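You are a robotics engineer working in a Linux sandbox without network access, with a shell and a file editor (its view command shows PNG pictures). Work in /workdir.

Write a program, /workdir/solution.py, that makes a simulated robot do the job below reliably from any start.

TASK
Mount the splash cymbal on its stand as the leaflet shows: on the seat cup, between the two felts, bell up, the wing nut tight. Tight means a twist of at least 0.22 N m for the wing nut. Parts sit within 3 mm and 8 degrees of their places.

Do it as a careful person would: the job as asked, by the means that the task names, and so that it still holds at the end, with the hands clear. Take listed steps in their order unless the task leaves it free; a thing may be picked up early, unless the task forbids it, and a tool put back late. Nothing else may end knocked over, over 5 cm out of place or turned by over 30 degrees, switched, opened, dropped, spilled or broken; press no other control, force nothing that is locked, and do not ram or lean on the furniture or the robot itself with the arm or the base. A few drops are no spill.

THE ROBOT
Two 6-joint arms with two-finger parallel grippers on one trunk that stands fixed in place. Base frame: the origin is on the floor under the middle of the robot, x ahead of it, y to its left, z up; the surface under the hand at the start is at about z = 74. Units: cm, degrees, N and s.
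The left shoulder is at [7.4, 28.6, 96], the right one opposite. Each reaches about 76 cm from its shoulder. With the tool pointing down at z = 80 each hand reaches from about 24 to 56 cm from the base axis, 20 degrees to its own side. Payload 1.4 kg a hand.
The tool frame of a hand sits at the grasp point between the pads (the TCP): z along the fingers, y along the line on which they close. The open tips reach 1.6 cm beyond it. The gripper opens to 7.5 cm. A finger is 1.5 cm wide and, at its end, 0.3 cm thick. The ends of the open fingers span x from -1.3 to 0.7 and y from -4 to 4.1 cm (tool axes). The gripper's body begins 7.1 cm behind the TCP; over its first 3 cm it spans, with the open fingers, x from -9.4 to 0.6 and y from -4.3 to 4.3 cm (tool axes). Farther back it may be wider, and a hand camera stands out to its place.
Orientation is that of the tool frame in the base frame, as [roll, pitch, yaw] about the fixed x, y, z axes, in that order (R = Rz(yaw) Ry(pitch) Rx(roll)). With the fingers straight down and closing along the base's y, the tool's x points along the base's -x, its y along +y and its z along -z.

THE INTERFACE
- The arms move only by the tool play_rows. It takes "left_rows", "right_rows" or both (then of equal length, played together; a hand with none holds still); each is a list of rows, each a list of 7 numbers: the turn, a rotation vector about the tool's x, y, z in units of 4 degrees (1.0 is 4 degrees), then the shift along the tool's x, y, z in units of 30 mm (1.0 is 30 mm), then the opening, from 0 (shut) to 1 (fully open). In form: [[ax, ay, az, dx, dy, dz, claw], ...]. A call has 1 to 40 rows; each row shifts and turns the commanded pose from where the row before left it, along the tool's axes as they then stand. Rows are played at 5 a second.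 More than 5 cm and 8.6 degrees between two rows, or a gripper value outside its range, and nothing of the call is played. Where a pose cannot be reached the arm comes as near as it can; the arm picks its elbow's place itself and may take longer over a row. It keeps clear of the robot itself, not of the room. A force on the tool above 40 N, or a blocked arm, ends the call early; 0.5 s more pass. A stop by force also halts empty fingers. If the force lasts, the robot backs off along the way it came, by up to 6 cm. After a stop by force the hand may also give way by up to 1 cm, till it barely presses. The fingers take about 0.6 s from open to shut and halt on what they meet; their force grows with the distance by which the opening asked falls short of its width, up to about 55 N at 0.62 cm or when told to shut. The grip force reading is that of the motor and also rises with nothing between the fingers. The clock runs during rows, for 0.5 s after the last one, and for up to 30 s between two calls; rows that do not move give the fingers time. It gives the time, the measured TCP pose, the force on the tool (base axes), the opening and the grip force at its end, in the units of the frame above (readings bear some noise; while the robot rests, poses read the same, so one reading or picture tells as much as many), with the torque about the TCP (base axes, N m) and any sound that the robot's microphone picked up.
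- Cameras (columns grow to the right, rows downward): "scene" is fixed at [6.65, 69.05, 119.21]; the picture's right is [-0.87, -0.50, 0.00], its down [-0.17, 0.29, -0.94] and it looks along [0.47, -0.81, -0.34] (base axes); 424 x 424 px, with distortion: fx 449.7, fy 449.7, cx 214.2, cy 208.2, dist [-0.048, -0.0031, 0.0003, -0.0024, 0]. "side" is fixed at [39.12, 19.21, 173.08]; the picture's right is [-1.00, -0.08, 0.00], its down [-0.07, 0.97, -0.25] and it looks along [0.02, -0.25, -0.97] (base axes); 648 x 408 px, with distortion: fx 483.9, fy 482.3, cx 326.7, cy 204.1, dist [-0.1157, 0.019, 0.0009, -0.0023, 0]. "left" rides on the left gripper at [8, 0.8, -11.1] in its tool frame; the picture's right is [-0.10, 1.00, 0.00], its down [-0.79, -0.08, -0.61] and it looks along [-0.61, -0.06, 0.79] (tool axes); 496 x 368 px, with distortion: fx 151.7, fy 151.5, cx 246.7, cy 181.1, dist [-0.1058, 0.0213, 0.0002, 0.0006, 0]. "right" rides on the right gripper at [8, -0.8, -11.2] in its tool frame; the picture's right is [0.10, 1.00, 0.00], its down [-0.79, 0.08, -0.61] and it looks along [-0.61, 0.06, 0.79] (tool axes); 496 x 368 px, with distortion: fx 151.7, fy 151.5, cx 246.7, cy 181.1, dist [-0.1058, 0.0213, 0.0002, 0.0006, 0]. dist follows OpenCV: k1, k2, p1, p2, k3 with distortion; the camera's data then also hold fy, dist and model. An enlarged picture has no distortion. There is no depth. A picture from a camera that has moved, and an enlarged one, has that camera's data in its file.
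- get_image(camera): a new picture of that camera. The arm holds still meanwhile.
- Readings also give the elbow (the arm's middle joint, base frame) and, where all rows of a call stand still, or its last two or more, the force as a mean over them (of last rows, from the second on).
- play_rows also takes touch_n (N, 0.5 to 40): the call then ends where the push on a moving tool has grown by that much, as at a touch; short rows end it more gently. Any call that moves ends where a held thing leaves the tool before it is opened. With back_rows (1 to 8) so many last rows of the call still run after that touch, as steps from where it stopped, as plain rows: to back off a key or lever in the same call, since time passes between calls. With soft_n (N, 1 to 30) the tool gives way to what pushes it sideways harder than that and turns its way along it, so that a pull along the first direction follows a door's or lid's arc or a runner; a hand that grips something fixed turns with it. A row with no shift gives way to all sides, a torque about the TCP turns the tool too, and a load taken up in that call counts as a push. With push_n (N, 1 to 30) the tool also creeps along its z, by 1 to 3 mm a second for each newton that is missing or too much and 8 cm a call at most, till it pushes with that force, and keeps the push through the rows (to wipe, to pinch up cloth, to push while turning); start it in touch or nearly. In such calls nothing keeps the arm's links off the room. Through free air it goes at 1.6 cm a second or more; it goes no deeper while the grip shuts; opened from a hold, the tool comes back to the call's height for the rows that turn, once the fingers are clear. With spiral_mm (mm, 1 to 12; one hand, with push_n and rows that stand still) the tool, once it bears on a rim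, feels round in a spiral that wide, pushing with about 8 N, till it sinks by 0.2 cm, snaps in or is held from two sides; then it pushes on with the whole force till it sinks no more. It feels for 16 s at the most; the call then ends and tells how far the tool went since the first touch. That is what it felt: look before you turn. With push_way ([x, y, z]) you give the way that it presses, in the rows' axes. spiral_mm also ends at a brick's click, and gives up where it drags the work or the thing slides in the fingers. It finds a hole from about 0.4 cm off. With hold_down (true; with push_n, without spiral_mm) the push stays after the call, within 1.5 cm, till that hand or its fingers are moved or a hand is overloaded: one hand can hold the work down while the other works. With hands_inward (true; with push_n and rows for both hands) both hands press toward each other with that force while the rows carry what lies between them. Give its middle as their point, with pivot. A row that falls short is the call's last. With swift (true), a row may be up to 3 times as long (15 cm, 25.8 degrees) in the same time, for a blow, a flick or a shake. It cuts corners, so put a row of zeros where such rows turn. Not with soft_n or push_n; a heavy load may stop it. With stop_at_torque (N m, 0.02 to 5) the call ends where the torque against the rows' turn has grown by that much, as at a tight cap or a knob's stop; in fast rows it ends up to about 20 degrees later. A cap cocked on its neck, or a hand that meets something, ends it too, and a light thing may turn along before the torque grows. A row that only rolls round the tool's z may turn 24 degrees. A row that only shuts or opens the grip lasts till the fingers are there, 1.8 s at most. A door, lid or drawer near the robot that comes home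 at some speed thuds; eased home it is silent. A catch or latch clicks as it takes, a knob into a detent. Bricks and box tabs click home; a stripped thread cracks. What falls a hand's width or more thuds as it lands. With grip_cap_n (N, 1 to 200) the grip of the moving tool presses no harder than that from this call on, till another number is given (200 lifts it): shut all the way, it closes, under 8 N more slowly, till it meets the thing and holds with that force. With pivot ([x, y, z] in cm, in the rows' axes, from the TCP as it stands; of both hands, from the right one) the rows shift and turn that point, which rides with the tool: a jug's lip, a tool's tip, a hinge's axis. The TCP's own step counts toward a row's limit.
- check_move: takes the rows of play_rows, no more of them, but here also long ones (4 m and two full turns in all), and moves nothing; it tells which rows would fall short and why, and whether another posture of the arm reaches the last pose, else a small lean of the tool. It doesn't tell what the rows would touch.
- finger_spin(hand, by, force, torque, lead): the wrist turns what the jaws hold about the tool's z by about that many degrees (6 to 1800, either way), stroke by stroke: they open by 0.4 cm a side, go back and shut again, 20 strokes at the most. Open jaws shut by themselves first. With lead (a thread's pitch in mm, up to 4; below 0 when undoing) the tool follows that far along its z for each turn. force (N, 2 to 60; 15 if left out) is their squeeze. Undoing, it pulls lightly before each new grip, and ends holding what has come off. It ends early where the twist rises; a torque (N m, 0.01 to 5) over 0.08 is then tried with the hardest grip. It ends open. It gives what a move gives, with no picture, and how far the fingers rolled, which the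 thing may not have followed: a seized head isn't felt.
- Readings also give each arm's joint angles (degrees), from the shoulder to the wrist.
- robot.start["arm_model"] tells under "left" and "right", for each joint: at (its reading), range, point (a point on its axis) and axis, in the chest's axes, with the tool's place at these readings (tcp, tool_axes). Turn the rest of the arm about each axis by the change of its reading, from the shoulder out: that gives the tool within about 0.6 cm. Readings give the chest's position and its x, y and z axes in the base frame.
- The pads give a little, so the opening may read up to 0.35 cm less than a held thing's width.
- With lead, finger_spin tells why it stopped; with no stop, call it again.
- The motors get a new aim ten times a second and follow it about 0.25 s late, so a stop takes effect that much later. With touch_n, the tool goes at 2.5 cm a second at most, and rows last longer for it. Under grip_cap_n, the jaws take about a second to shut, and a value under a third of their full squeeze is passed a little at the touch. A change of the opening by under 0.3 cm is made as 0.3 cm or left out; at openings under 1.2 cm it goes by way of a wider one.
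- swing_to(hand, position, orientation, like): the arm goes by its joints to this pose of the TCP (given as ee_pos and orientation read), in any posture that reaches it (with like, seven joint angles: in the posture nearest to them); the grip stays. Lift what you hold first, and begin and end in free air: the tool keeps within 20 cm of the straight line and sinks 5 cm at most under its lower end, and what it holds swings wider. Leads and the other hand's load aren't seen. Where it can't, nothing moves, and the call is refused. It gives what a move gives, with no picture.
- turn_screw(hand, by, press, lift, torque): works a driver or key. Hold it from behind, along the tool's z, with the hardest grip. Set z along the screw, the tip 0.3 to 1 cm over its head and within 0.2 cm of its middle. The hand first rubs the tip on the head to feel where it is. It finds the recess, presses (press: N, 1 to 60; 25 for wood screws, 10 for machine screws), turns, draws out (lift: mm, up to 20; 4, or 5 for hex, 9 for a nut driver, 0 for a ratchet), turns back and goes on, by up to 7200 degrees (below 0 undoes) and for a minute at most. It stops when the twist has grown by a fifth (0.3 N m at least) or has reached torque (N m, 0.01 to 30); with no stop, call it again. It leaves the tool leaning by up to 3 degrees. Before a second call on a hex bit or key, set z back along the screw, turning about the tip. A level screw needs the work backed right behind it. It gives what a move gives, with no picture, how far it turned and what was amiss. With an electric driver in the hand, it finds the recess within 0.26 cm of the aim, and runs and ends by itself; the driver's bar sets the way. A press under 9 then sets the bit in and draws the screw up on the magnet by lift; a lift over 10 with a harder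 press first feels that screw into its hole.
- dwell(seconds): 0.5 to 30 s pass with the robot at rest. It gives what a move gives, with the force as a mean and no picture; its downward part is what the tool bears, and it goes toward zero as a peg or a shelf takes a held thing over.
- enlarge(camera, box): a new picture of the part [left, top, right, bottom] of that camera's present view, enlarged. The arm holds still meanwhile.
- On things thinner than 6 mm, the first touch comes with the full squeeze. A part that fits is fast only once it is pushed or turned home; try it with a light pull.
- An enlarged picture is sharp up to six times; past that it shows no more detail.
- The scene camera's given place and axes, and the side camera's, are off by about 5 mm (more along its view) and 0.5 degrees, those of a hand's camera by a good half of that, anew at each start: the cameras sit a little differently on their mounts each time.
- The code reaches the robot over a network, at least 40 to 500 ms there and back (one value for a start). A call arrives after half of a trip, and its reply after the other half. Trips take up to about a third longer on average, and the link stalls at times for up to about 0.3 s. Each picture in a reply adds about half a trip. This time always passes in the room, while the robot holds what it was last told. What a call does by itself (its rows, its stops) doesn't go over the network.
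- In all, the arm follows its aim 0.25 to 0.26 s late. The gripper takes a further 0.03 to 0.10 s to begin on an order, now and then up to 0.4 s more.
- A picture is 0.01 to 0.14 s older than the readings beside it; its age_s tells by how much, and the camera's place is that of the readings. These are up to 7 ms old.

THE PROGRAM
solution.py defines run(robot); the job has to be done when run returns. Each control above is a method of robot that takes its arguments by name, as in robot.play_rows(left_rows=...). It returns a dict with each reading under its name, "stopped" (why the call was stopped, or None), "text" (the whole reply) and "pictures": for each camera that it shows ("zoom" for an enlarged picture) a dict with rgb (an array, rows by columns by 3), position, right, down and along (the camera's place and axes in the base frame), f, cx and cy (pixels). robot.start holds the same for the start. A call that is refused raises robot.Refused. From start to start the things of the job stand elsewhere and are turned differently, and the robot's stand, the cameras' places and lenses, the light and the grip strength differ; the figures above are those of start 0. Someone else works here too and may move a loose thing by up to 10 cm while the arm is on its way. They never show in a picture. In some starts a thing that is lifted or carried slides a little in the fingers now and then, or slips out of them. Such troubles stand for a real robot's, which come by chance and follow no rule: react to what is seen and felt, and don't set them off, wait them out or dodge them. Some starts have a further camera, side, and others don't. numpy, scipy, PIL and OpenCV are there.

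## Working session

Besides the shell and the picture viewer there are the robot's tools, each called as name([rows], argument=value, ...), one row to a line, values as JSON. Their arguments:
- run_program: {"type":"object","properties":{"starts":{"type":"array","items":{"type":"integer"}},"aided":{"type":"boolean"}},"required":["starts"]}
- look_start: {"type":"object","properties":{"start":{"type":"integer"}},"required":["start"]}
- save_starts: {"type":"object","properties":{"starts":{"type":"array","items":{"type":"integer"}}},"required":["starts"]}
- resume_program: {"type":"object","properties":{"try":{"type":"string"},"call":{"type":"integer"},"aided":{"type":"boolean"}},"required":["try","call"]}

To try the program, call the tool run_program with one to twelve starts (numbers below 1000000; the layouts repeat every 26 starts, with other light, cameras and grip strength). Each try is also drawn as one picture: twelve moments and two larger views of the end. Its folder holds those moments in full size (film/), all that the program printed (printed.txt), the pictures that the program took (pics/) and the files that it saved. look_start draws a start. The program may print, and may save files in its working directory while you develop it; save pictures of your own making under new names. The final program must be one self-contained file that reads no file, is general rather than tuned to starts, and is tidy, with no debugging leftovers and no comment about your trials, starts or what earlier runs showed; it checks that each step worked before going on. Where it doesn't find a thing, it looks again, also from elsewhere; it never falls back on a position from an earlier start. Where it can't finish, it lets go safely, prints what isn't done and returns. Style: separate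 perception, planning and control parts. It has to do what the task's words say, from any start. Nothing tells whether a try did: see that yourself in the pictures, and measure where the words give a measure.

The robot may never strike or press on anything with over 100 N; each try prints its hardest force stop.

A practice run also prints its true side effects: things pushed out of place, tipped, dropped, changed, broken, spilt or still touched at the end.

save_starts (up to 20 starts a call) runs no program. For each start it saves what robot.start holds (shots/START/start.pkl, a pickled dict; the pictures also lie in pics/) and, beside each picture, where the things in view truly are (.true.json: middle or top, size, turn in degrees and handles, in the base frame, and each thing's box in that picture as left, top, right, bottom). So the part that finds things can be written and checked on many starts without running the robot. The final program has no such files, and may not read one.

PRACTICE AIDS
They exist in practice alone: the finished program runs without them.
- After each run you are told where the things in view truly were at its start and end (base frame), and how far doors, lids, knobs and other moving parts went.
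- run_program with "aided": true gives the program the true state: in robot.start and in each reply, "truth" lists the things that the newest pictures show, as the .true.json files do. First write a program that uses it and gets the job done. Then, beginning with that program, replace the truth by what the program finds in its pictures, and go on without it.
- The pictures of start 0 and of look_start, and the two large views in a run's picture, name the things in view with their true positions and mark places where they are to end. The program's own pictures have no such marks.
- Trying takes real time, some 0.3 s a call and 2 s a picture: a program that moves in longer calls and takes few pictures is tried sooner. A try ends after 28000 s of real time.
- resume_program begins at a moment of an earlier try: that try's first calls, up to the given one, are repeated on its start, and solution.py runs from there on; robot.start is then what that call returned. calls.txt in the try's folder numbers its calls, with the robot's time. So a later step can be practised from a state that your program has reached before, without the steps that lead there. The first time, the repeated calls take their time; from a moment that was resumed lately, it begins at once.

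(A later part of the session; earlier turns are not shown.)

run_program(starts=[52,53,54,55,56,57,58,59,60,61,62,64], aided=true)

```text
start 52: the program ran to its end; ended at 894 s after 674 calls; force stops 0; side effects: none; picture: runs/039_start52/film.png
truly, at the start (base frame, cm): seat cup middle [40.5, -15.5, 76.7], turned -90.0 degrees; cymbal felt middle [50.0, -15.5, 75.5], turned -90.0 degrees; splash cymbal middle [45.0, 15.0, 80.4], turned -90.0 degrees; cymbal felt middle [47.8, -22.2, 75.5], turned -54.0 degrees; wing nut middle [40.0, -24.0, 76.1], turned -65.0 degrees; cymbal stand middle [45.0, -3.0, 83.3], turned -90.0 degrees; grey parts board middle [45.0, -3.0, 77.8], turned -90.0 degrees
truly, at the end (base frame, cm): seat cup middle [45.2, -3.0, 88.9], turned -71.0 degrees; cymbal felt middle [45.3, -3.0, 88.6], turned -78.0 degrees; splash cymbal middle [45.3, -3.0, 88.7], turned -102.0 degrees; cymbal felt middle [45.3, -3.0, 90.0], turned -40.0 degrees; wing nut middle [45.2, -3.0, 91.9], turned -41.0 degrees; address label middle [41.3, 64.0, 81.5], turned -90.0 degrees; label feeder middle [45.6, 64.0, 77.7], turned -90.0 degrees; cymbal stand middle [45.2, -3.0, 83.3], turned -91.0 degrees
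   !! 22 ['heard: thud', 'stopped in row 14 (right hand): the held thing left the tool']
Setback: the seat cup left the fingers.
> lost seat cup at [ 40.92 -15.62  98.73] w 0.0 from [ 40.85 -15.54  76.66] stand [45.61 -3.  ] now [41.2, -15.5, 76.7] yaw-95.0 tilt0
The cymbal is mounted.

start 53: the program ran to its end; ended at 1003 s after 632 calls; force stops 0; side effects: none; picture: runs/039_start53/film.png
truly, at the start (base frame, cm): seat cup middle [45.5, -15.5, 76.7], turned -90.0 degrees; cymbal felt middle [55.1, -17.3, 75.5], turned 28.0 degrees; splash cymbal middle [50.0, 15.0, 80.4], turned -90.0 degrees; cymbal felt middle [54.0, -24.0, 75.5], turned -90.0 degrees; wing nut middle [45.0, -24.0, 76.1], turned -65.0 degrees; cymbal stand middle [50.0, -3.0, 83.3], turned -90.0 degrees; grey parts board middle [50.0, -3.0, 77.8], turned -90.0 degrees
truly, at the end (base frame, cm): seat cup middle [50.3, -2.9, 88.9], turned -80.0 degrees; cymbal felt middle [50.3, -2.9, 88.6], turned 21.0 degrees; splash cymbal middle [50.4, -2.9, 88.7], turned -69.0 degrees; cymbal felt middle [50.4, -2.9, 90.0], turned -73.0 degrees; wing nut middle [50.2, -2.9, 91.9], turned -44.0 degrees; address label middle [46.3, 64.0, 81.5], turned -90.0 degrees; label feeder middle [50.6, 64.0, 77.7], turned -90.0 degrees
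The cymbal is mounted.

start 54: the program ran to its end; ended at 849 s after 662 calls; force stops 0; side effects: none; picture: runs/039_start54/film.png
truly, at the start (base frame, cm): seat cup middle [45.5, -10.5, 76.7], turned -90.0 degrees; cymbal felt middle [55.3, -8.7, 75.5], turned 7.0 degrees; splash cymbal middle [50.0, 20.0, 80.4], turned -90.0 degrees; cymbal felt middle [52.5, -18.6, 75.5], turned 59.0 degrees; wing nut middle [45.0, -19.0, 76.1], turned -65.0 degrees; cymbal stand middle [50.0, 2.0, 83.3], turned -90.0 degrees; grey parts board middle [50.0, 2.0, 77.8], turned -90.0 degrees
truly, at the end (base frame, cm): seat cup middle [50.0, 1.9, 88.9], turned -83.0 degrees; cymbal felt middle [50.1, 1.9, 88.6], turned 30.0 degrees; splash cymbal middle [50.1, 2.0, 88.7], turned -97.0 degrees; cymbal felt middle [50.0, 1.9, 90.0], turned 84.0 degrees; wing nut middle [50.0, 2.0, 91.9], turned -49.0 degrees; address label middle [46.3, 69.0, 81.5], turned -90.0 degrees
The cymbal is mounted.

start 55: the program ran to its end; ended at 921 s after 640 calls; force stops 0; side effects: none; picture: runs/039_start55/film.png
truly, at the start (base frame, cm): seat cup middle [41.7, -10.3, 76.7], turned -16.0 degrees; cymbal felt middle [50.0, -10.5, 75.5], turned -90.0 degrees; splash cymbal middle [45.0, 20.0, 80.4], turned -90.0 degrees; cymbal felt middle [49.0, -19.0, 75.5], turned -90.0 degrees; wing nut middle [40.0, -19.0, 76.1], turned -65.0 degrees; cymbal stand middle [45.0, 2.0, 83.3], turned -90.0 degrees; grey parts board middle [45.0, 2.0, 77.8], turned -90.0 degrees
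truly, at the end (base frame, cm): seat cup middle [45.1, 1.9, 88.9], turned -7.0 degrees; cymbal felt middle [45.2, 1.9, 88.6], turned -80.0 degrees; splash cymbal middle [45.2, 1.9, 88.7], turned -104.0 degrees; cymbal felt middle [45.1, 1.8, 90.0], turned -70.0 degrees; wing nut middle [45.1, 2.0, 91.9], turned -42.0 degrees; address label middle [41.3, 69.0, 81.5], turned -90.0 degrees; label feeder middle [45.6, 69.0, 77.7], turned -90.0 degrees; cymbal stand middle [45.1, 2.0, 83.3], turned -91.0 degrees
The cymbal is mounted.

start 56: the program ran to its end; ended at 959 s after 639 calls; force stops 0; side effects: none; picture: runs/039_start56/film.png
truly, at the start (base frame, cm): seat cup middle [39.7, -7.1, 76.7], turned -104.0 degrees; cymbal felt middle [50.0, -5.5, 75.5], turned -90.0 degrees; splash cymbal middle [45.0, 25.0, 80.4], turned -90.0 degrees; cymbal felt middle [47.3, -12.1, 75.5], turned 96.0 degrees; wing nut middle [40.0, -14.0, 76.1], turned -65.0 degrees; cymbal stand middle [45.0, 7.0, 83.3], turned -90.0 degrees; grey parts board middle [45.0, 7.0, 77.8], turned -90.0 degrees
truly, at the end (base frame, cm): seat cup middle [45.1, 7.1, 88.9], turned -96.0 degrees; cymbal felt middle [45.1, 7.0, 88.6], turned -83.0 degrees; splash cymbal middle [45.2, 7.0, 88.7], turned -117.0 degrees; cymbal felt middle [45.1, 7.0, 90.0], turned 112.0 degrees; wing nut middle [45.1, 7.0, 91.9], turned -36.0 degrees; cymbal stand middle [45.1, 7.0, 83.3], turned -91.0 degrees; grey parts board middle [45.0, 7.0, 77.8], turned -90.0 degrees; address label middle [41.3, 74.0, 81.5], turned -90.0 degrees
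The cymbal is mounted.

start 57: the program ran to its end; ended at 960 s after 755 calls; force stops 0; side effects: none; picture: runs/039_start57/film.png
truly, at the start (base frame, cm): seat cup middle [35.5, -5.5, 76.7], turned -90.0 degrees; cymbal felt middle [45.0, -5.5, 75.5], turned -90.0 degrees; splash cymbal middle [40.0, 25.0, 80.4], turned -90.0 degrees; cymbal felt middle [42.5, -11.6, 75.5], turned -135.0 degrees; wing nut middle [35.0, -14.0, 76.1], turned -65.0 degrees; cymbal stand middle [40.0, 7.0, 83.3], turned -90.0 degrees; grey parts board middle [40.0, 7.0, 77.8], turned -90.0 degrees; leaflet middle [69.8, 8.9, 87.3], turned -87.0 degrees
truly, at the end (base frame, cm): seat cup middle [40.1, 6.8, 88.9], turned -24.0 degrees; cymbal felt middle [40.2, 6.7, 88.6], turned -67.0 degrees; splash cymbal middle [40.2, 6.8, 88.7], turned -118.0 degrees; cymbal felt middle [40.1, 6.7, 90.0], turned -118.0 degrees; wing nut middle [40.1, 6.9, 91.9], turned -28.0 degrees; cymbal stand middle [40.1, 6.9, 83.3], turned -91.0 degrees; grey parts board middle [40.0, 7.0, 77.8], turned -90.0 degrees; address label middle [36.3, 74.0, 81.5], turned -90.0 degrees
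Setback: the seat cup is not where it was.
   !! 96 ['stopped in row 7 (right hand): the held thing left the tool']
Setback: the felt left the fingers.
> lost felt at [45.58 -5.63 79.61] w 1.63 from [45.69 -5.44 75.53] stand [40.73  6.97] now [45.2, -5.5, 75.5] yaw-84.0 tilt0 [42.5, -11.6, 75.5] yaw-135.0 tilt0
   !! 309 ['heard: thud', 'stopped in row 16 (right hand): the held thing left the tool']
Setback: the wing nut left the fingers.
> lost wing nut at [ 35.74 -14.    98.36] w 3.33 from [ 35.48 -13.92  76.08] stand [40.71  6.88] now [31.5, -4.2, 76.1] yaw4.0 tilt0
The cymbal is mounted.

start 58: the program ran to its end; ended at 988 s after 650 calls; force stops 0; side effects: none; picture: runs/039_start58/film.png
truly, at the start (base frame, cm): seat cup middle [37.0, -6.3, 76.7], turned -19.0 degrees; cymbal felt middle [45.0, -5.5, 75.5], turned -90.0 degrees; splash cymbal middle [40.0, 25.0, 80.4], turned -90.0 degrees; cymbal felt middle [42.6, -15.4, 75.5], turned 73.0 degrees; wing nut middle [35.0, -14.0, 76.1], turned -65.0 degrees; cymbal stand middle [40.0, 7.0, 83.3], turned -90.0 degrees; grey parts board middle [40.0, 7.0, 77.8], turned -90.0 degrees
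truly, at the end (base frame, cm): seat cup middle [40.1, 7.0, 88.9], turned -12.0 degrees; cymbal felt middle [40.1, 7.0, 88.6], turned -54.0 degrees; splash cymbal middle [40.1, 7.0, 88.7], turned -119.0 degrees; cymbal felt middle [40.1, 6.9, 90.0], turned 93.0 degrees; wing nut middle [40.1, 6.9, 91.9], turned -30.0 degrees; cymbal stand middle [40.1, 6.9, 83.3], turned -91.0 degrees; grey parts board middle [40.0, 7.0, 77.8], turned -90.0 degrees
   !! 87 ['heard: thud', 'stopped in row 14 (right hand): the held thing left the tool']
Setback: the felt left the fingers.
> lost felt at [45.55 -5.29 97.36] w 2.56 from [45.58 -4.9  75.52] stand [40.42  7.46] now [45.3, -5.3, 75.5] yaw-71.0 tilt0 [42.6, -15.4, 75.5] yaw73.0 tilt0
The cymbal is mounted.

start 59: the program ran to its end; ended at 901 s after 653 calls; force stops 0; side effects: none; picture: runs/039_start59/film.png
truly, at the start (base frame, cm): seat cup middle [41.4, -6.7, 76.7], turned 14.0 degrees; cymbal felt middle [50.0, -5.5, 75.5], turned -90.0 degrees; splash cymbal middle [45.0, 25.0, 80.4], turned -90.0 degrees; cymbal felt middle [50.8, -12.1, 75.5], turned -4.0 degrees; wing nut middle [40.0, -14.0, 76.1], turned -65.0 degrees; cymbal stand middle [45.0, 7.0, 83.3], turned -90.0 degrees; grey parts board middle [45.0, 7.0, 77.8], turned -90.0 degrees
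truly, at the end (base frame, cm): seat cup middle [45.2, 6.8, 88.9], turned 24.0 degrees; cymbal felt middle [45.3, 6.8, 88.6], turned -106.0 degrees; splash cymbal middle [45.3, 6.8, 88.7], turned -104.0 degrees; cymbal felt middle [45.3, 6.8, 90.0], turned 17.0 degrees; wing nut middle [45.2, 6.9, 91.9], turned -32.0 degrees; cymbal stand middle [45.2, 6.9, 83.3], turned -91.0 degrees; grey parts board middle [45.1, 7.0, 77.8], turned -90.0 degrees; address label middle [41.3, 74.0, 81.5], turned -90.0 degrees
The cymbal is mounted.

start 60: the program ran to its end; ended at 1327 s after 718 calls; force stops 0; side effects: none; picture: runs/039_start60/film.png
truly, at the start (base frame, cm): seat cup middle [41.3, -10.6, 76.7], turned 149.0 degrees; cymbal felt middle [50.0, -10.5, 75.5], turned -90.0 degrees; splash cymbal middle [45.0, 20.0, 80.4], turned -90.0 degrees; cymbal felt middle [49.0, -19.0, 75.5], turned -90.0 degrees; wing nut middle [40.9, -21.1, 75.8], turned -122.0 degrees; cymbal stand middle [45.0, 2.0, 83.3], turned -90.0 degrees; grey parts board middle [45.0, 2.0, 77.8], turned -90.0 degrees
truly, at the end (base frame, cm): seat cup middle [45.1, 1.9, 88.9], turned 154.0 degrees; cymbal felt middle [45.1, 1.8, 88.6], turned -43.0 degrees; splash cymbal middle [45.2, 1.8, 88.7], turned -102.0 degrees; cymbal felt middle [45.1, 1.8, 90.0], turned -62.0 degrees; wing nut middle [45.1, 1.9, 91.9], turned 142.0 degrees; address label middle [41.3, 69.0, 81.5], turned -90.0 degrees; label feeder middle [45.6, 69.0, 77.7], turned -90.0 degrees; cymbal stand middle [45.1, 1.9, 83.3], turned -91.0 degrees
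   !! 95 ['stopped in row 1 (right hand): the held thing left the tool']
Setback: the felt left the fingers.
> lost felt at [45.14  1.72 92.52] w 0.74 from [ 50.44 -10.49  75.51] stand [45.37  1.87] now [44.9, 1.9, 88.6] yaw-42.0 tilt0 [49.0, -19.0, 75.5] yaw-90.0 tilt0
The cymbal is mounted.

start 61: the program ran to its end; ended at 1017 s after 682 calls; force stops 0; side effects: none; picture: runs/039_start61/film.png
truly, at the start (base frame, cm): seat cup middle [45.5, -10.5, 76.7], turned -90.0 degrees; cymbal felt middle [55.0, -10.5, 75.5], turned -90.0 degrees; splash cymbal middle [50.0, 20.0, 80.4], turned -90.0 degrees; cymbal felt middle [52.2, -18.7, 75.5], turned -63.0 degrees; wing nut middle [45.0, -19.0, 76.1], turned -65.0 degrees; cymbal stand middle [50.0, 2.0, 83.3], turned -90.0 degrees; grey parts board middle [50.0, 2.0, 77.8], turned -90.0 degrees
truly, at the end (base frame, cm): seat cup middle [50.3, 1.8, 88.9], turned -82.0 degrees; cymbal felt middle [50.3, 1.8, 88.6], turned -75.0 degrees; splash cymbal middle [50.3, 1.7, 88.7], turned -77.0 degrees; cymbal felt middle [50.3, 1.7, 90.0], turned -35.0 degrees; wing nut middle [50.2, 1.8, 91.9], turned -28.0 degrees
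The cymbal is mounted.

start 62: the program ran to its end; ended at 856 s after 669 calls; force stops 0; side effects: none; picture: runs/039_start62/film.png
truly, at the start (base frame, cm): seat cup middle [40.5, -15.5, 76.7], turned -90.0 degrees; cymbal felt middle [50.0, -15.5, 75.5], turned -90.0 degrees; splash cymbal middle [45.0, 15.0, 80.4], turned -90.0 degrees; cymbal felt middle [49.0, -24.0, 75.5], turned -90.0 degrees; wing nut middle [40.5, -23.4, 75.8], turned 112.0 degrees; cymbal stand middle [45.0, -3.0, 83.3], turned -90.0 degrees; grey parts board middle [45.0, -3.0, 77.8], turned -90.0 degrees
truly, at the end (base frame, cm): seat cup middle [45.2, -3.0, 88.9], turned -137.0 degrees; cymbal felt middle [45.3, -3.0, 88.6], turned -77.0 degrees; splash cymbal middle [45.3, -3.0, 88.7], turned -102.0 degrees; cymbal felt middle [45.3, -3.0, 90.0], turned -66.0 degrees; wing nut middle [45.1, -3.0, 91.9], turned 126.0 degrees; address label middle [41.3, 64.0, 81.5], turned -90.0 degrees; label feeder middle [45.6, 64.0, 77.7], turned -90.0 degrees; cymbal stand middle [45.1, -3.0, 83.3], turned -91.0 degrees
Setback: the seat cup is not where it was.
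The cymbal is mounted.

start 64: the program ran to its end; ended at 1135 s after 675 calls; force stops 0; side effects: none; picture: runs/039_start64/film.png
truly, at the start (base frame, cm): seat cup middle [40.5, -5.5, 76.7], turned -90.0 degrees; cymbal felt middle [50.3, -7.1, 75.5], turned -150.0 degrees; splash cymbal middle [45.0, 25.0, 80.4], turned -90.0 degrees; cymbal felt middle [49.0, -14.0, 75.5], turned -90.0 degrees; wing nut middle [42.8, -15.2, 75.8], turned -29.0 degrees; cymbal stand middle [45.0, 7.0, 83.3], turned -90.0 degrees; grey parts board middle [45.0, 7.0, 77.8], turned -90.0 degrees
truly, at the end (base frame, cm): seat cup middle [45.2, 7.0, 88.9], turned -88.0 degrees; cymbal felt middle [45.2, 6.9, 88.6], turned -144.0 degrees; splash cymbal middle [45.2, 6.9, 88.7], turned -112.0 degrees; cymbal felt middle [45.2, 6.9, 90.0], turned -62.0 degrees; wing nut middle [45.1, 7.0, 91.9], turned 147.0 degrees; cymbal stand middle [45.1, 7.0, 83.3], turned -91.0 degrees; grey parts board middle [45.0, 7.0, 77.8], turned -90.0 degrees; address label middle [41.3, 74.0, 81.5], turned -90.0 degrees
Setback: the wing nut is not where it was.
The cymbal is mounted.
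```

```bash
cd /workdir && cp -r src dev/src_039 && ls src dev runs | head -100 && wc -l src/*.py
```

```text
dev:
__pycache__
ba.py
ba2.py
ba22.pkl
build.py
core.py
core2.py
cymreach.py
dbg.py
dims.py
ed.py
err.py
err2.py
err3.py
fing.py
holdreach.py
kin.py
lib.py
lib2.py
mont.py
ov.py
reach.py
reg0.py
res.sh
shapes.py
src_028
src_029
src_032
src_039
src_old
swreach.py
t.py
t_col.py
t_cy.py
t_drift.py
t_fr.py
t_fr2.py
t_hit.py
t_miss.py
t_miss2.py
t_nutmap.py
t_plan.py
t_right.py
t_sp.py
t_spots.py
t_trunk.py
t_trunk2.py
vis.py
x_base.py
x_cfg.py
x_cup.py
x_cym.py
x_cym2.py
x_cymview.py
x_drop.py
x_felt.py
x_find.py
x_motion.py
x_nut.py
x_nutup.py
x_off.py
x_res.py
x_short.py
x_state.py
x_top.py
x_trunk.py
x_turn.py
x_turn2.py

runs:
002_start1
003_start1
004_start1
005_start0
006_start0
006_start1
006_start10
006_start11
006_start2
006_start3
006_start4
006_start5
006_start6
006_start7
006_start8
006_start9
007_start0
007_start1
008_start0
009_start0
010_start0
011_start0
012_start0
013_start0
014_start0
015_start0
016_start0
017_start0
018_start0
  106 src/a_geometry.py
  264 src/b_shapes.py
  172 src/c_fitting.py
  333 src/d_scene.py
  338 src/e_planning.py
  247 src/f_arm.py
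  322 src/g_job.py
 1782 total
```

```bash
cd /workdir && cat src/a_*.py src/b_*.py src/c_*.py
```

```text
"""Mount a splash cymbal on its stand: seat cup, felt, cymbal, felt, wing nut.

Perception fits the outlines of known shapes to the hand cameras' pictures, planning picks
hand poses and routes that are reachable and clear, control moves the soft arms and does the
steps. Lengths are in cm. Azimuths, leans and tilts are in degrees, rotation vectors and
joint angles in radians.
"""
from itertools import product
from typing import NamedTuple

import cv2
import numpy as np
from scipy.ndimage import binary_erosion, gaussian_filter, gaussian_filter1d, maximum_filter, maximum_filter1d
from scipy.spatial import ConvexHull, KDTree
from scipy.spatial.transform import Rotation


# ======================================================================================
# Geometry
# ======================================================================================

UP = np.array([0.0, 0.0, 1.0])


def length(v):
    return np.linalg.norm(v, axis=-1)


def unit(v):
    return v / (length(v)[..., None] + 1e-12)


def turn(vector):
    return Rotation.from_rotvec(vector).as_matrix()


def turn_of(matrix):
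    return Rotation.from_matrix(matrix).as_rotvec()


def turn_between(a, b):
    """The shortest rotation that takes the unit vector a to b."""
    axis = np.cross(a, b)
    return turn(unit(axis) * np.arctan2(length(axis), a @ b))


def yawed(degrees):
    return turn(UP * np.radians(degrees))


def bearing(v):
    return np.degrees(np.arctan2(v[1], v[0]))


def wrapped(degrees, period=360):
    return (degrees + period / 2) % period - period / 2


def leaning(azimuth, lean, roll=0.0):
    """Tool axes with the fingers leaning from straight down toward an azimuth."""
    return Rotation.from_euler("ZYZ", [azimuth, 180 - lean, roll], degrees=True).as_matrix()


def spread(shift, degrees):
    """Standard deviations of a pose: three shifts and three turns."""
    return np.r_[np.broadcast_to(shift, 3), np.radians(np.broadcast_to(degrees, 3))] + 1e-6


def circle(radius, height, count):
    angles = np.linspace(0, 2 * np.pi, count, endpoint=False)
    return np.c_[radius * np.cos(angles), radius * np.sin(angles), np.full(count, height)]


class Pose:
    """A position p and axes R."""

    def __init__(self, p=(0, 0, 0), R=np.eye(3)):
        self.p, self.R = np.array(p, float), np.array(R, float)

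    def __matmul__(self, other):
        return Pose(self.out(other.p), self.R @ other.R)

    def inv(self):
        return Pose(-self.p @ self.R, self.R.T)

    def out(self, x):
        return np.asarray(x) @ self.R.T + self.p

    def into(self, x):
        return (np.asarray(x) - self.p) @ self.R

    def shifted(self, d):
        return Pose(self.p + d, self.R)

    def moved(self, d):
        return Pose(self.p + d[:3], turn(d[3:]) @ self.R)

    def turned(self, R, centre):
        return Pose(centre + R @ (self.p - centre), R @ self.R)

    def minus(self, other):
        return np.r_[self.p - other.p, turn_of(self.R @ other.R.T)]

    def tilt(self):
        return np.degrees(np.arccos(np.clip(self.R[2, 2], -1, 1)))


# ======================================================================================
# Shapes
# ======================================================================================
# A contour is a list of pieces (points, tangents, outward directions, look). The look names
# the colour step across the outline; "edge" stands for any step.

class Lathe:
    """A solid of revolution; its profile runs (radius, height) with the solid on its left."""

    def __init__(self, profile, looks, creases=()):
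        self.profile, self.looks, self.creases = np.array(profile, float), looks, creases
        step = np.diff(self.profile, axis=0)
        self.normals = unit(np.c_[step[:, 1], -step[:, 0]])
        rings = [ring for a, b in zip(self.profile, self.profile[1:])
                 for ring in np.linspace(a, b, int(length(b - a) / 1.5) + 1, endpoint=False)]
        self.points = np.vstack([circle(r, h, int(5 * r) + 4) for r, h in rings])

    def contour(self, eye, spacing):
        return [*self.rims(eye, spacing), *self.flanks(eye, spacing)]

    def rims(self, eye, spacing):
        for i, (r, h) in enumerate(self.profile[1:-1], 1):
            (a, b), (c, d) = self.normals[i - 1:i + 1]
            if self.looks[i] is None or a * d - b * c <= 0:
                continue
            radial = circle(1, 0, int(np.clip(2 * np.pi * r / spacing, 12, 160)))
            x, tangent = r * radial + h * UP, np.cross(UP, radial)
            below, above = a * radial + b * UP, c * radial + d * UP
            sees_below, sees_above = ((n * (eye - x)).sum(1) > 0 for n in (below, above))
            rim, crease = sees_below != sees_above, sees_below & sees_above & (i in self.creases)
            yield x[rim], tangent[rim], (below + above)[rim], self.looks[i]
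            yield x[crease], tangent[crease], (below - above)[crease], "edge"

    def flanks(self, eye, spacing):
        for (r0, h0), (r1, h1), (a, b), look in zip(self.profile, self.profile[1:], self.normals, self.looks):
            if a < 0.3 or look is None:
                continue
            cos = (r0 - b / a * (eye[2] - h0)) / max(length(eye[:2]), 1e-6)
            for side in (1, -1) if abs(cos) < 1 else ():
                radial = yawed(bearing(eye) + side * np.degrees(np.arccos(cos)))[:, 0]
                yield straight(r0 * radial + h0 * UP, r1 * radial + h1 * UP, a * radial + b * UP, look, spacing)

    def hides(self, eye, x):
        d = x - eye
        far = 1 - 0.12 / length(d)
        rise = np.where(abs(d[:, 2]) < 1e-9, 1e-9, d[:, 2])
        hit = np.zeros(len(x), bool)
        for (r0, h0), (r1, h1) in zip(self.profile, self.profile[1:]):
            if h0 == h1:
                t = (h0 - eye[2]) / rise
                r = length(eye[:2] + t[:, None] * d[:, :2])
                hit |= (t > 0) & (t < far) & (r > min(r0, r1)) & (r < max(r0, r1))
                continue
            slope = (r1 - r0) / (h1 - h0)
            r_eye = r0 + slope * (eye[2] - h0)
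            a = (d[:, :2] ** 2).sum(1) - (slope * rise) ** 2
            b = d[:, :2] @ eye[:2] - r_eye * slope * rise
            disc = b * b - a * (eye[:2] @ eye[:2] - r_eye ** 2)
            cuts = disc > 1e-3 * a * a / (d * d).sum(1)
            for sign in (1, -1):
                t = (-b + sign * np.sqrt(np.maximum(disc, 0))) / (a + 1e-12)
                z = eye[2] + t * rise
                hit |= cuts & (t > 0) & (t < far) & (z > min(h0, h1)) & (z < max(h0, h1))
        return hit


class Hull:
    """A convex body."""

    def __init__(self, points):
        self.points = np.array(points, float)
        planes = np.unique(ConvexHull(self.points).equations.round(6), axis=0)
        self.normals, self.offsets = planes[:, :3], -planes[:, 3]

    def hides(self, eye, x):
        rate = (x - eye) @ self.normals.T
        t = (self.offsets - 0.01 - self.normals @ eye) / np.where(abs(rate) < 1e-9, 1e-9, rate)
        return np.where(rate < 0, t, 0).max(1) < np.where(rate >= 0, t, 1).min(1)

    def distance(self, x):
        return (x @ self.normals.T - self.offsets).max(-1)


class Plate(Hull):
    """A convex outline in the x-z plane, drawn out along y."""

    def __init__(self, outline, half):
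        super().__init__([(x, y, z) for y in (-half, half) for x, z in outline])
        on_face = abs(self.points @ self.normals.T - self.offsets) < 1e-4
        self.edges = [(self.points[a], self.points[b], np.flatnonzero(on_face[a] & on_face[b]))
                      for a in range(len(on_face)) for b in range(a) if (on_face[a] & on_face[b]).sum() == 2]

    def contour(self, eye, spacing):
        facing = self.normals @ eye > self.offsets
        return [straight(a, b, self.normals[f] + self.normals[g] * (1 if facing[f] != facing[g] else -1),
                         "edge", spacing) for a, b, (f, g) in self.edges if facing[f] or facing[g]]


class Wire:
    """A bare outline; side tells on which side of it, as it is seen, the body lies."""

    def __init__(self, points, side, look, spacing=0.0):
        self.points, self.side, self.look, self.spacing = np.array(points, float), side, look, spacing

    def contour(self, eye, spacing):
        return [straight(a, b, self.side * unit(np.cross(b - a, eye - a)), self.look, max(spacing, self.spacing))
                for a, b in zip(self.points, self.points[1:])]

    def hides(self, eye, x):
        return np.zeros(len(x), bool)


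def straight(a, b, outward, look, spacing):
    count = int(length(b - a) / spacing)
    s = (np.arange(count)[:, None] + 0.5) / max(count, 1)
    return a + s * (b - a), 0 * s + unit(b - a), 0 * s + outward, look


def block(xs, ys, zs):
    return list(product(xs, ys, zs))


class Thing:
    """Solids at a pose; a soft thing is scaled along its own axes."""

    def __init__(self, solids, pose=Pose()):
        self.solids, self.pose, self.scale = solids, pose, np.ones(3)

    def local(self, x):
        return self.pose.into(x) / self.scale

    def points(self):
        return self.pose.out(np.vstack([solid.points for solid in self.solids]))

    def hides(self, eye, x):
        eye, x = self.local(eye), self.local(x)
        return np.any([solid.hides(eye, x) for solid in self.solids], axis=0)


class Grip(NamedTuple):
    """A way of holding a part."""
    hold: float  # height of the point on the part's axis at which it is aimed
    opening: float
    squeeze: float
    widths: tuple  # least and most opening when it holds
    pad: tuple = (0, 0, 1)  # the point aimed at, in the tool frame


class Kind(NamedTuple):
    """What a part looks like and how it is handled; heights count from its lower face."""
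    name: str
    solids: list
    look: str
    radius: float
    height: float
    tint: tuple = (0.1, 0.12)  # how much redder than green, and greener than blue it is
    rests: tuple = ((0, 0),)  # tilt and roll of each way in which it can lie
    steady: float = 0.0  # the tilt from which it safely falls upright
    grip: Grip = None  # for mounting it
    by_faces: Grip = None  # for standing it up
    hole: float = 0.0  # height at which the rod enters
    depth: float = 0.0  # how far below the rod's top the hole is brought before the hand opens
    leans: tuple = (32, 39, 25, 45, 18, 50)  # the first is the best
    roll: float = 0.0  # of the left hand
    dip: float = 0.0  # tilt with which it goes on the rod, to spare the wrist


class Part(Thing):
    def __init__(self, kind, seat=None):
        super().__init__(kind.solids)
        self.kind, self.seat, self.grip = kind, seat, kind.grip
        self.known = self.handled = self.mounted = False
        self.origin = None  # where it was last found lying

    @property
    def middle(self):
        return self.pose.out(UP * self.kind.height / 2)

    @property
    def hole(self):
        return self.pose.out(UP * self.kind.hole)

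    @property
    def hold(self):
        return self.pose.out(UP * self.grip.hold)

    def gripped(self, hand):
        """The pose that the part takes when the fingers shut on it."""
        pose, closing, axis = self.pose, hand.R[:, 1], self.pose.R[:, 2]
        flat = turn_between(axis, closing * np.sign(closing @ axis))
        if self.kind is CYMBAL:
            slope = turn(np.cross(unit(hand.p - self.hold), flat @ axis) * np.radians(CYMBAL_SLOPE))
            return pose.turned(slope @ flat, self.hold)
        if self.grip is self.kind.by_faces:
            pose = pose.turned(flat, self.hold)
        elif self.grip in (CUP.grip, FELT.grip):
            across = unit(np.cross(closing, axis))
            pose = pose.turned(np.c_[across, closing, np.cross(across, closing)] @ pose.R.T, self.hold)
        return pose.shifted(closing * (closing @ (hand.p - self.hold)))


BOARD_Z, BOARD_THICKNESS, BOARD_HALF = 74.9, 0.9, np.array([10.64, 27.62])
COLLAR_TOP, SLEEVE_TOP, ROD_TOP, PEG_HEIGHT = 12.2, 15.79, 16.9, 4.8
CYMBAL_SLOPE = 8.0
LEAFLET_GAP = 16.0  # the leaflet leans back from this far behind the board's middle
HUB_RADIUS = 0.945
WING = [(0.9, 0.3), (2, 0.78), (2.27, 1.93), (1.62, 2.37), (0.8, 1.38)]
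FOOT_TOP = [(1, 1.8, 5.94), (2.7, 1.6, 1.145)]  # radii, heights
CYMBAL_TOP = [(2, 2.7, 7.6), (1.33, 0.72, 0.15)]

BOARD = [Wire([(*(BOARD_HALF * s), 0) for s in ((1, -1), (1, 1), (-1, 1), (-1, -1), (1, -1))], 1, "grey", 0.3)]
PEG = [Lathe([(0, 0), (1.5, 0), (1.5, 6), (0.45, 6), (0.45, 6.8), (0, 6.8)], [None] * 6)]
STAND = Kind(
    "stand",
    [Lathe([(0, 0.1), (5.97, 0.15), (5.94, 1.145), (1.8, 1.6), (1, 2.7), (0.795, 2.7), (0.795, 11.32),
            (1.137, 11.32), (1.137, COLLAR_TOP), (0.4, COLLAR_TOP), (0.4, 16.8), (0.3, ROD_TOP), (0, ROD_TOP)],
           [None, "dark", "dark", None, None] + ["edge"] * 7, creases=(8,))],
    "dark", radius=6.0, height=1.6)
CUP = Kind(
    "seat cup",
    [Lathe([(0.45, 0), (1.888, 0.02), (1.888, 0.89), (0.595, 0.89), (0.595, 3.585), (0.45, 3.585), (0.45, 0)],
           ["dark"] * 5 + [None])],
    "dark", radius=1.9, height=3.585, rests=((0, 0), (90, 0), (115.6, 0)), steady=45, depth=4.5,
    grip=Grip(2.5, 4.4, 30, (0.8, 1.5)), by_faces=Grip(0.45, 2.6, 30, (0.5, 1.2), (0, 0, 2.5)))
FELT = Kind(
    "felt",
    [Lathe([(0.72, 0), (1.785, 0), (1.785, 1.19), (0.72, 1.19), (0.72, 0)], ["red"] * 3 + ["edge"], creases=(2, 3))],
    "red", radius=1.785, height=1.19, tint=(0.6, 0.08), rests=((0, 0), (90, 0)), steady=45, depth=1.6,
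    grip=Grip(0.9, 6.0, 4, (2.3, 3.7)), by_faces=Grip(0.6, 2.8, 4, (0.5, 1.4), (0, 0, 2)))
CYMBAL = Kind(
    "cymbal",
    [Lathe([(0.68, 1.2), (1.95, 1.2), (2.65, 0.62), (7.57, 0), (7.6, 0.15), (2.7, 0.72), (2, 1.33), (0.68, 1.33),
            (0.68, 1.2)], [None] * 3 + ["brass"] * 2 + [None, None, "edge"])],
    "brass", radius=7.6, height=1.33, tint=(0.33, 0.68), rests=((0, 0), (180, 0)), hole=1.2, depth=2.6,
    grip=Grip(1.24, 4.4, 200, (0.06, 0.6), (6.28, 0, 0)), leans=(85,), roll=-90, dip=5)
NUT = Kind(
    "wing nut",
    [Lathe([(0.43, 0), (HUB_RADIUS, 0), (HUB_RADIUS, 1.37), (0.43, 1.37), (0.43, 0)], ["edge"] * 4, creases=(2, 3)),
     Plate(WING, 0.2), Plate([(-x, z) for x, z in WING], 0.2)],
    "edge", radius=2.27, height=2.37, rests=((0, 0), (90, 18), (90, -18), (125, 0)), steady=30, depth=0.3,
    grip=Grip(1.55, 6.5, 25, (4.15, 4.8)), by_faces=Grip(0.68, 2.8, 25, (1.0, 2.1), (0, 0, 1.65)))
ANYHOW = Grip(0.65, 6.2, 10, (0.3, 5), (0, 0, 1.6))  # for taking a small part out of an awkward place
STACK = [(CUP, COLLAR_TOP), (FELT, 13.09), (CYMBAL, 13.09), (FELT, 14.45), (NUT, 15.9)]  # heights on the stand

FINGER_OUTLINE = np.array([(-3.48, 0, -2.2), (-0.6, 0, 1.53), (0.54, 0, 1.55), (0.6, 0.27, 1.6), (0.6, 0.76, -1.15),
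                           (0.6, 1.36, -2.6)])
FINGER_SECTIONS = [(1.65, -0.65, 0.33), (-6, -8.6, 2.4), (-7.1, -9.6, 2.4)]  # z, back, thickness
HAND_BODY = [Hull(block((-9.4, 0.7), (-5, 5), (-10.5, -7.1))), Hull(block((-7.6, -1.2), (-3.2, 3.2), (-24, -10)))]
HAND_CAMERA = Hull(block((0, 9.3), (-3, 3), (-15, -10.2)) + block([10.8], (-3, 3), (-15, -12)))
LINK_RADIUS = 4.5
HAND_BALLS = [(-4.4, 0, -10), (5.5, 0, -12.5), (-2, 0, -3)]  # the hand as balls of that radius
TRUNK = Hull(block((-15, 14.5), (-15, 15), (0, 102)))


def finger_wires(width):
    return [Wire((FINGER_OUTLINE + [0, width / 2, 0]) * [1, side, 1], -side, "dark") for side in (1, -1)]


def hand_solids(width):
    fingers = [[point for z, back, thickness in FINGER_SECTIONS
                for point in block((back, 0.68), side * (width / 2 + np.array([-0.03, thickness])), [z])]
               for side in (1, -1)]
    return HAND_BODY + [Hull(finger) for finger in fingers]

# ======================================================================================
# Perception: fitting outlines to pictures
# ======================================================================================

RANDOM = np.random.default_rng(0)
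LOOKS = {  # how the log colour steps on the way out of a body
    "grey": np.array([0.5, 0.5, -1]),
    "brass": np.array([-0.5, -0.5, 1]),
    "dark": np.ones(3) / 3,
    "red": np.array([-1.0, 1, 0]),
}


def log_colour(rgb):
    return np.log(rgb + np.float32(14))


def camera_pose(picture):
    axes = np.array([picture["right"], picture["down"], picture["along"]], float).T
    return Pose(picture["position"], turn(turn_of(axes)))


class View:
    """A picture from a camera that is mounted on a thing."""

    def __init__(self, picture, carrier, mount):
        self.rgb = np.asarray(picture["rgb"], np.float32)
        self.carrier, self.mount = carrier, mount
        self.f = np.array([picture["f"], picture.get("fy", picture["f"])])
        self.centre = np.array([picture["cx"], picture["cy"]])
        self.dist = np.array(picture.get("dist", np.zeros(5)), float)
        self.size = np.array(self.rgb.shape[1::-1])

    @property
    def pose(self):
        return self.carrier.pose @ self.mount

    def project(self, x):
        q = self.pose.into(x)
        u, v = (q[..., i] / np.maximum(q[..., 2], 1e-3) for i in (0, 1))
        k1, k2, p1, p2, k3 = self.dist
        r2 = np.minimum(u * u + v * v, 25)
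        gain = 1 + r2 * (k1 + r2 * (k2 + r2 * k3))
        bent = [u * gain + 2 * p1 * u * v + p2 * (r2 + 2 * u * u), v * gain + p1 * (r2 + 2 * v * v) + 2 * p2 * u * v]
        return np.stack(bent, -1) * self.f + self.centre

    def shows(self, x, cover):
        """Which of the points are in the picture and not behind one of the covering things."""
        uv = self.project(x)
        seen = ((uv > 2) & (uv < self.size - 3)).all(-1)
        for thing in cover:
            seen[seen] = ~thing.hides(self.pose.p, x[seen])
        return seen

    def sample(self, uv):
        uv = uv.astype(np.float32)
        return cv2.remap(self.rgb, uv[..., 0], uv[..., 1], cv2.INTER_LINEAR, borderMode=cv2.BORDER_REPLICATE)


class Trace:
    """The visible contour of one thing in one view, with the picture's edges across it."""

    def __init__(self, view, thing, cover=()):
        self.view, self.thing = view, thing
        eye = view.pose.p
        spacing = 3.5 * max(length(thing.pose.p - eye), 8) / view.f[0]
        pieces = [piece for solid in thing.solids for piece in solid.contour(thing.local(eye), spacing)]
        x, tangent, outward = (np.vstack([piece[i] for piece in pieces]) for i in range(3))
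        x, tangent, outward = thing.pose.out(x * thing.scale), tangent @ thing.pose.R.T, outward @ thing.pose.R.T
        keep = view.shows(x + 0.02 * unit(outward), [thing, *cover])
        self.x, self.uv = x[keep], view.project(x[keep])
        self.looks = np.concatenate([np.full(len(piece[0]), piece[3]) for piece in pieces])[keep]
        slope = np.stack([(view.project(self.x + 1e-3 * e) - self.uv) / 1e-3 for e in np.eye(3)], -1)
        self.along = unit(np.einsum("nij,nj->ni", slope, tangent[keep]))
        self.across = self.along[:, ::-1] * [1, -1]
        self.across[np.einsum("ni,nij,nj->n", self.across, slope, outward[keep]) < 0] *= -1
        self.slope = np.einsum("ni,nij->nj", self.across, slope)
        self.good = np.zeros(len(self.x), bool)

    def jacobian(self, body):
        """Pixels across the contour for each shift and turn of a body."""
        sign = (body is self.thing) - (body is self.view.carrier)
        return sign * np.c_[self.slope, np.cross(self.x - body.pose.p, self.slope)]

    def colours(self, offsets):
        """Colours at offsets across the contour, smoothed along it."""
        uv = self.uv[:, None] + offsets[..., None] * self.across[:, None]
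        span = np.clip(self.view.f[0] / 220, 1.2, 3.6)
        return np.mean([self.view.sample(uv + k * self.along[:, None]) for k in np.linspace(-span, span, 5)], axis=0)

    def tint(self):
        """How much redder than green, and greener than blue, the thing is just inside its contour."""
        return -np.diff(np.median(log_colour(self.colours(np.array([-3.0])))[:, 0], axis=0))

    def response(self, reach):
        """Edge strength at the offsets -reach..reach, in half pixels."""
        c = log_colour(self.colours(np.arange(-2 * reach - 3, 2 * reach + 4) / 2))
        step = (c[:, 6:] + c[:, 5:-1] + c[:, 4:-2] - c[:, 2:-4] - c[:, 1:-5] - c[:, :-6]) / 3
        strength = np.sqrt((step ** 2).mean(2))
        for look, weights in LOOKS.items():
            strength[self.looks == look] = np.maximum(step[self.looks == look] @ weights, 0)
        return strength

    def edges(self, reach):
        """The offset of the likeliest edge at each point, and how far it can be trusted."""
        strength = self.response(reach + 2)
        offsets = np.arange(strength.shape[1]) / 2 - reach - 2
        strength *= (strength >= maximum_filter1d(strength, 5, axis=1)) & (abs(offsets) <= reach)
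        best = (np.sqrt(strength) * np.exp(-(offsets / reach) ** 2)).argmax(1)
        offset, peak = offsets[best], strength[np.arange(len(best)), best]
        for _ in range(2):
            light = self.colours(offset[:, None] + np.linspace(-2, 2, 9)) ** 2.2
            jump = light[:, -1] - light[:, 0]
            share = np.einsum("nsc,nc->n", light - light[:, :1], jump) / ((jump ** 2).sum(1) + 1e-6)
            offset = offset + np.clip(2 - (share - 0.5) / 2, -0.6, 0.6)
        return offset, np.clip((peak - 0.02) / 0.12, 0, 1)


def search(body, sigma, traces, count=600):
    """Move a body to where its contours lie best on edges, within about 2.5 sigma; gives a score."""
    traces = [trace for trace in traces if len(trace.x)]
    if not traces:
        return 0.0
    J = np.vstack([trace.jacobian(body) for trace in traces]) * sigma
    reach = int(np.clip(2.5 * np.percentile(length(J), 90), 4, 70))
    strength = np.vstack([trace.response(reach) for trace in traces])
    strength = strength / (strength + 0.15)
    strength = np.pad(strength - 0.7 * gaussian_filter1d(strength, 16, axis=1), ((0, 0), (1, 1)))
    pool, scale = np.zeros((1, 6)), 1.1
    for width in np.geomspace(max(reach / 7, 1), 0.7, 7):
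        soft = gaussian_filter1d(maximum_filter1d(strength, int(2 * width) * 2 + 1, axis=1), width, axis=1)
        soft[:, [0, -1]] = 0
        first = len(pool) == 1
        scatter = np.linalg.inv(np.eye(6) / scale ** 2 + (0 if first else J.T @ J / len(J) / (2 * width) ** 2))
        parents = pool[RANDOM.integers(len(pool), size=3 * count if first else count)]
        pool = np.vstack([pool, parents + RANDOM.normal(size=parents.shape) @ np.linalg.cholesky(scatter).T])
        columns = np.clip(np.rint(2 * (pool @ J.T + reach)).astype(int) + 1, 0, soft.shape[1] - 1)
        score = soft[np.arange(len(J)), columns].mean(1) - 0.003 * (pool ** 2).sum(1)
        pool, scale = pool[np.argsort(-score)[:30]], scale * 0.7
    body.pose = body.pose.moved(pool[0] * sigma)
    return score.max()


def refine(priors, make_traces, reaches=(5, 3, 2)):
    """Robust least squares over the poses of several bodies, given as {body: (pose, sigma)}."""
    stiffness = np.concatenate([sigma for _, sigma in priors.values()]) ** -2.0
    for reach in reaches:
        traces = [trace for trace in make_traces() if len(trace.x)]
        if not traces:
            return [], np.diag(1 / stiffness)
        J = np.vstack([np.hstack([trace.jacobian(body) for body in priors]) for trace in traces])
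        offset, trust = (np.concatenate(column) for column in zip(*[trace.edges(reach) for trace in traces]))
        strain = np.concatenate([body.pose.minus(pose) for body, (pose, _) in priors.items()])
        step = np.zeros(len(strain))
        for width in np.geomspace(reach, max(reach / 3, 0.8), 6):
            weight = trust / (1 + ((offset - J @ step) / width) ** 2) ** 2
            information = J.T @ (weight[:, None] * J) + np.diag(stiffness)
            step = np.linalg.solve(information, J.T @ (weight * offset) - stiffness * strain)
        for body, change in zip(priors, step.reshape(-1, 6)):
            body.pose = body.pose.moved(change)
    good = (abs(offset - J @ step) < 1.2) & (trust > 0.25)
    for trace, share in zip(traces, np.split(good, np.cumsum([len(trace.x) for trace in traces]))):
        trace.good = share
    return traces, np.linalg.inv(information)


def agreement(traces, thing=None):
    """The share of an outline that lies on edges; a short outline counts for less."""
    good = [trace.good for trace in traces if thing in (None, trace.thing)]
    return sum(g.sum() for g in good) / max(sum(len(g) for g in good), 40)
```

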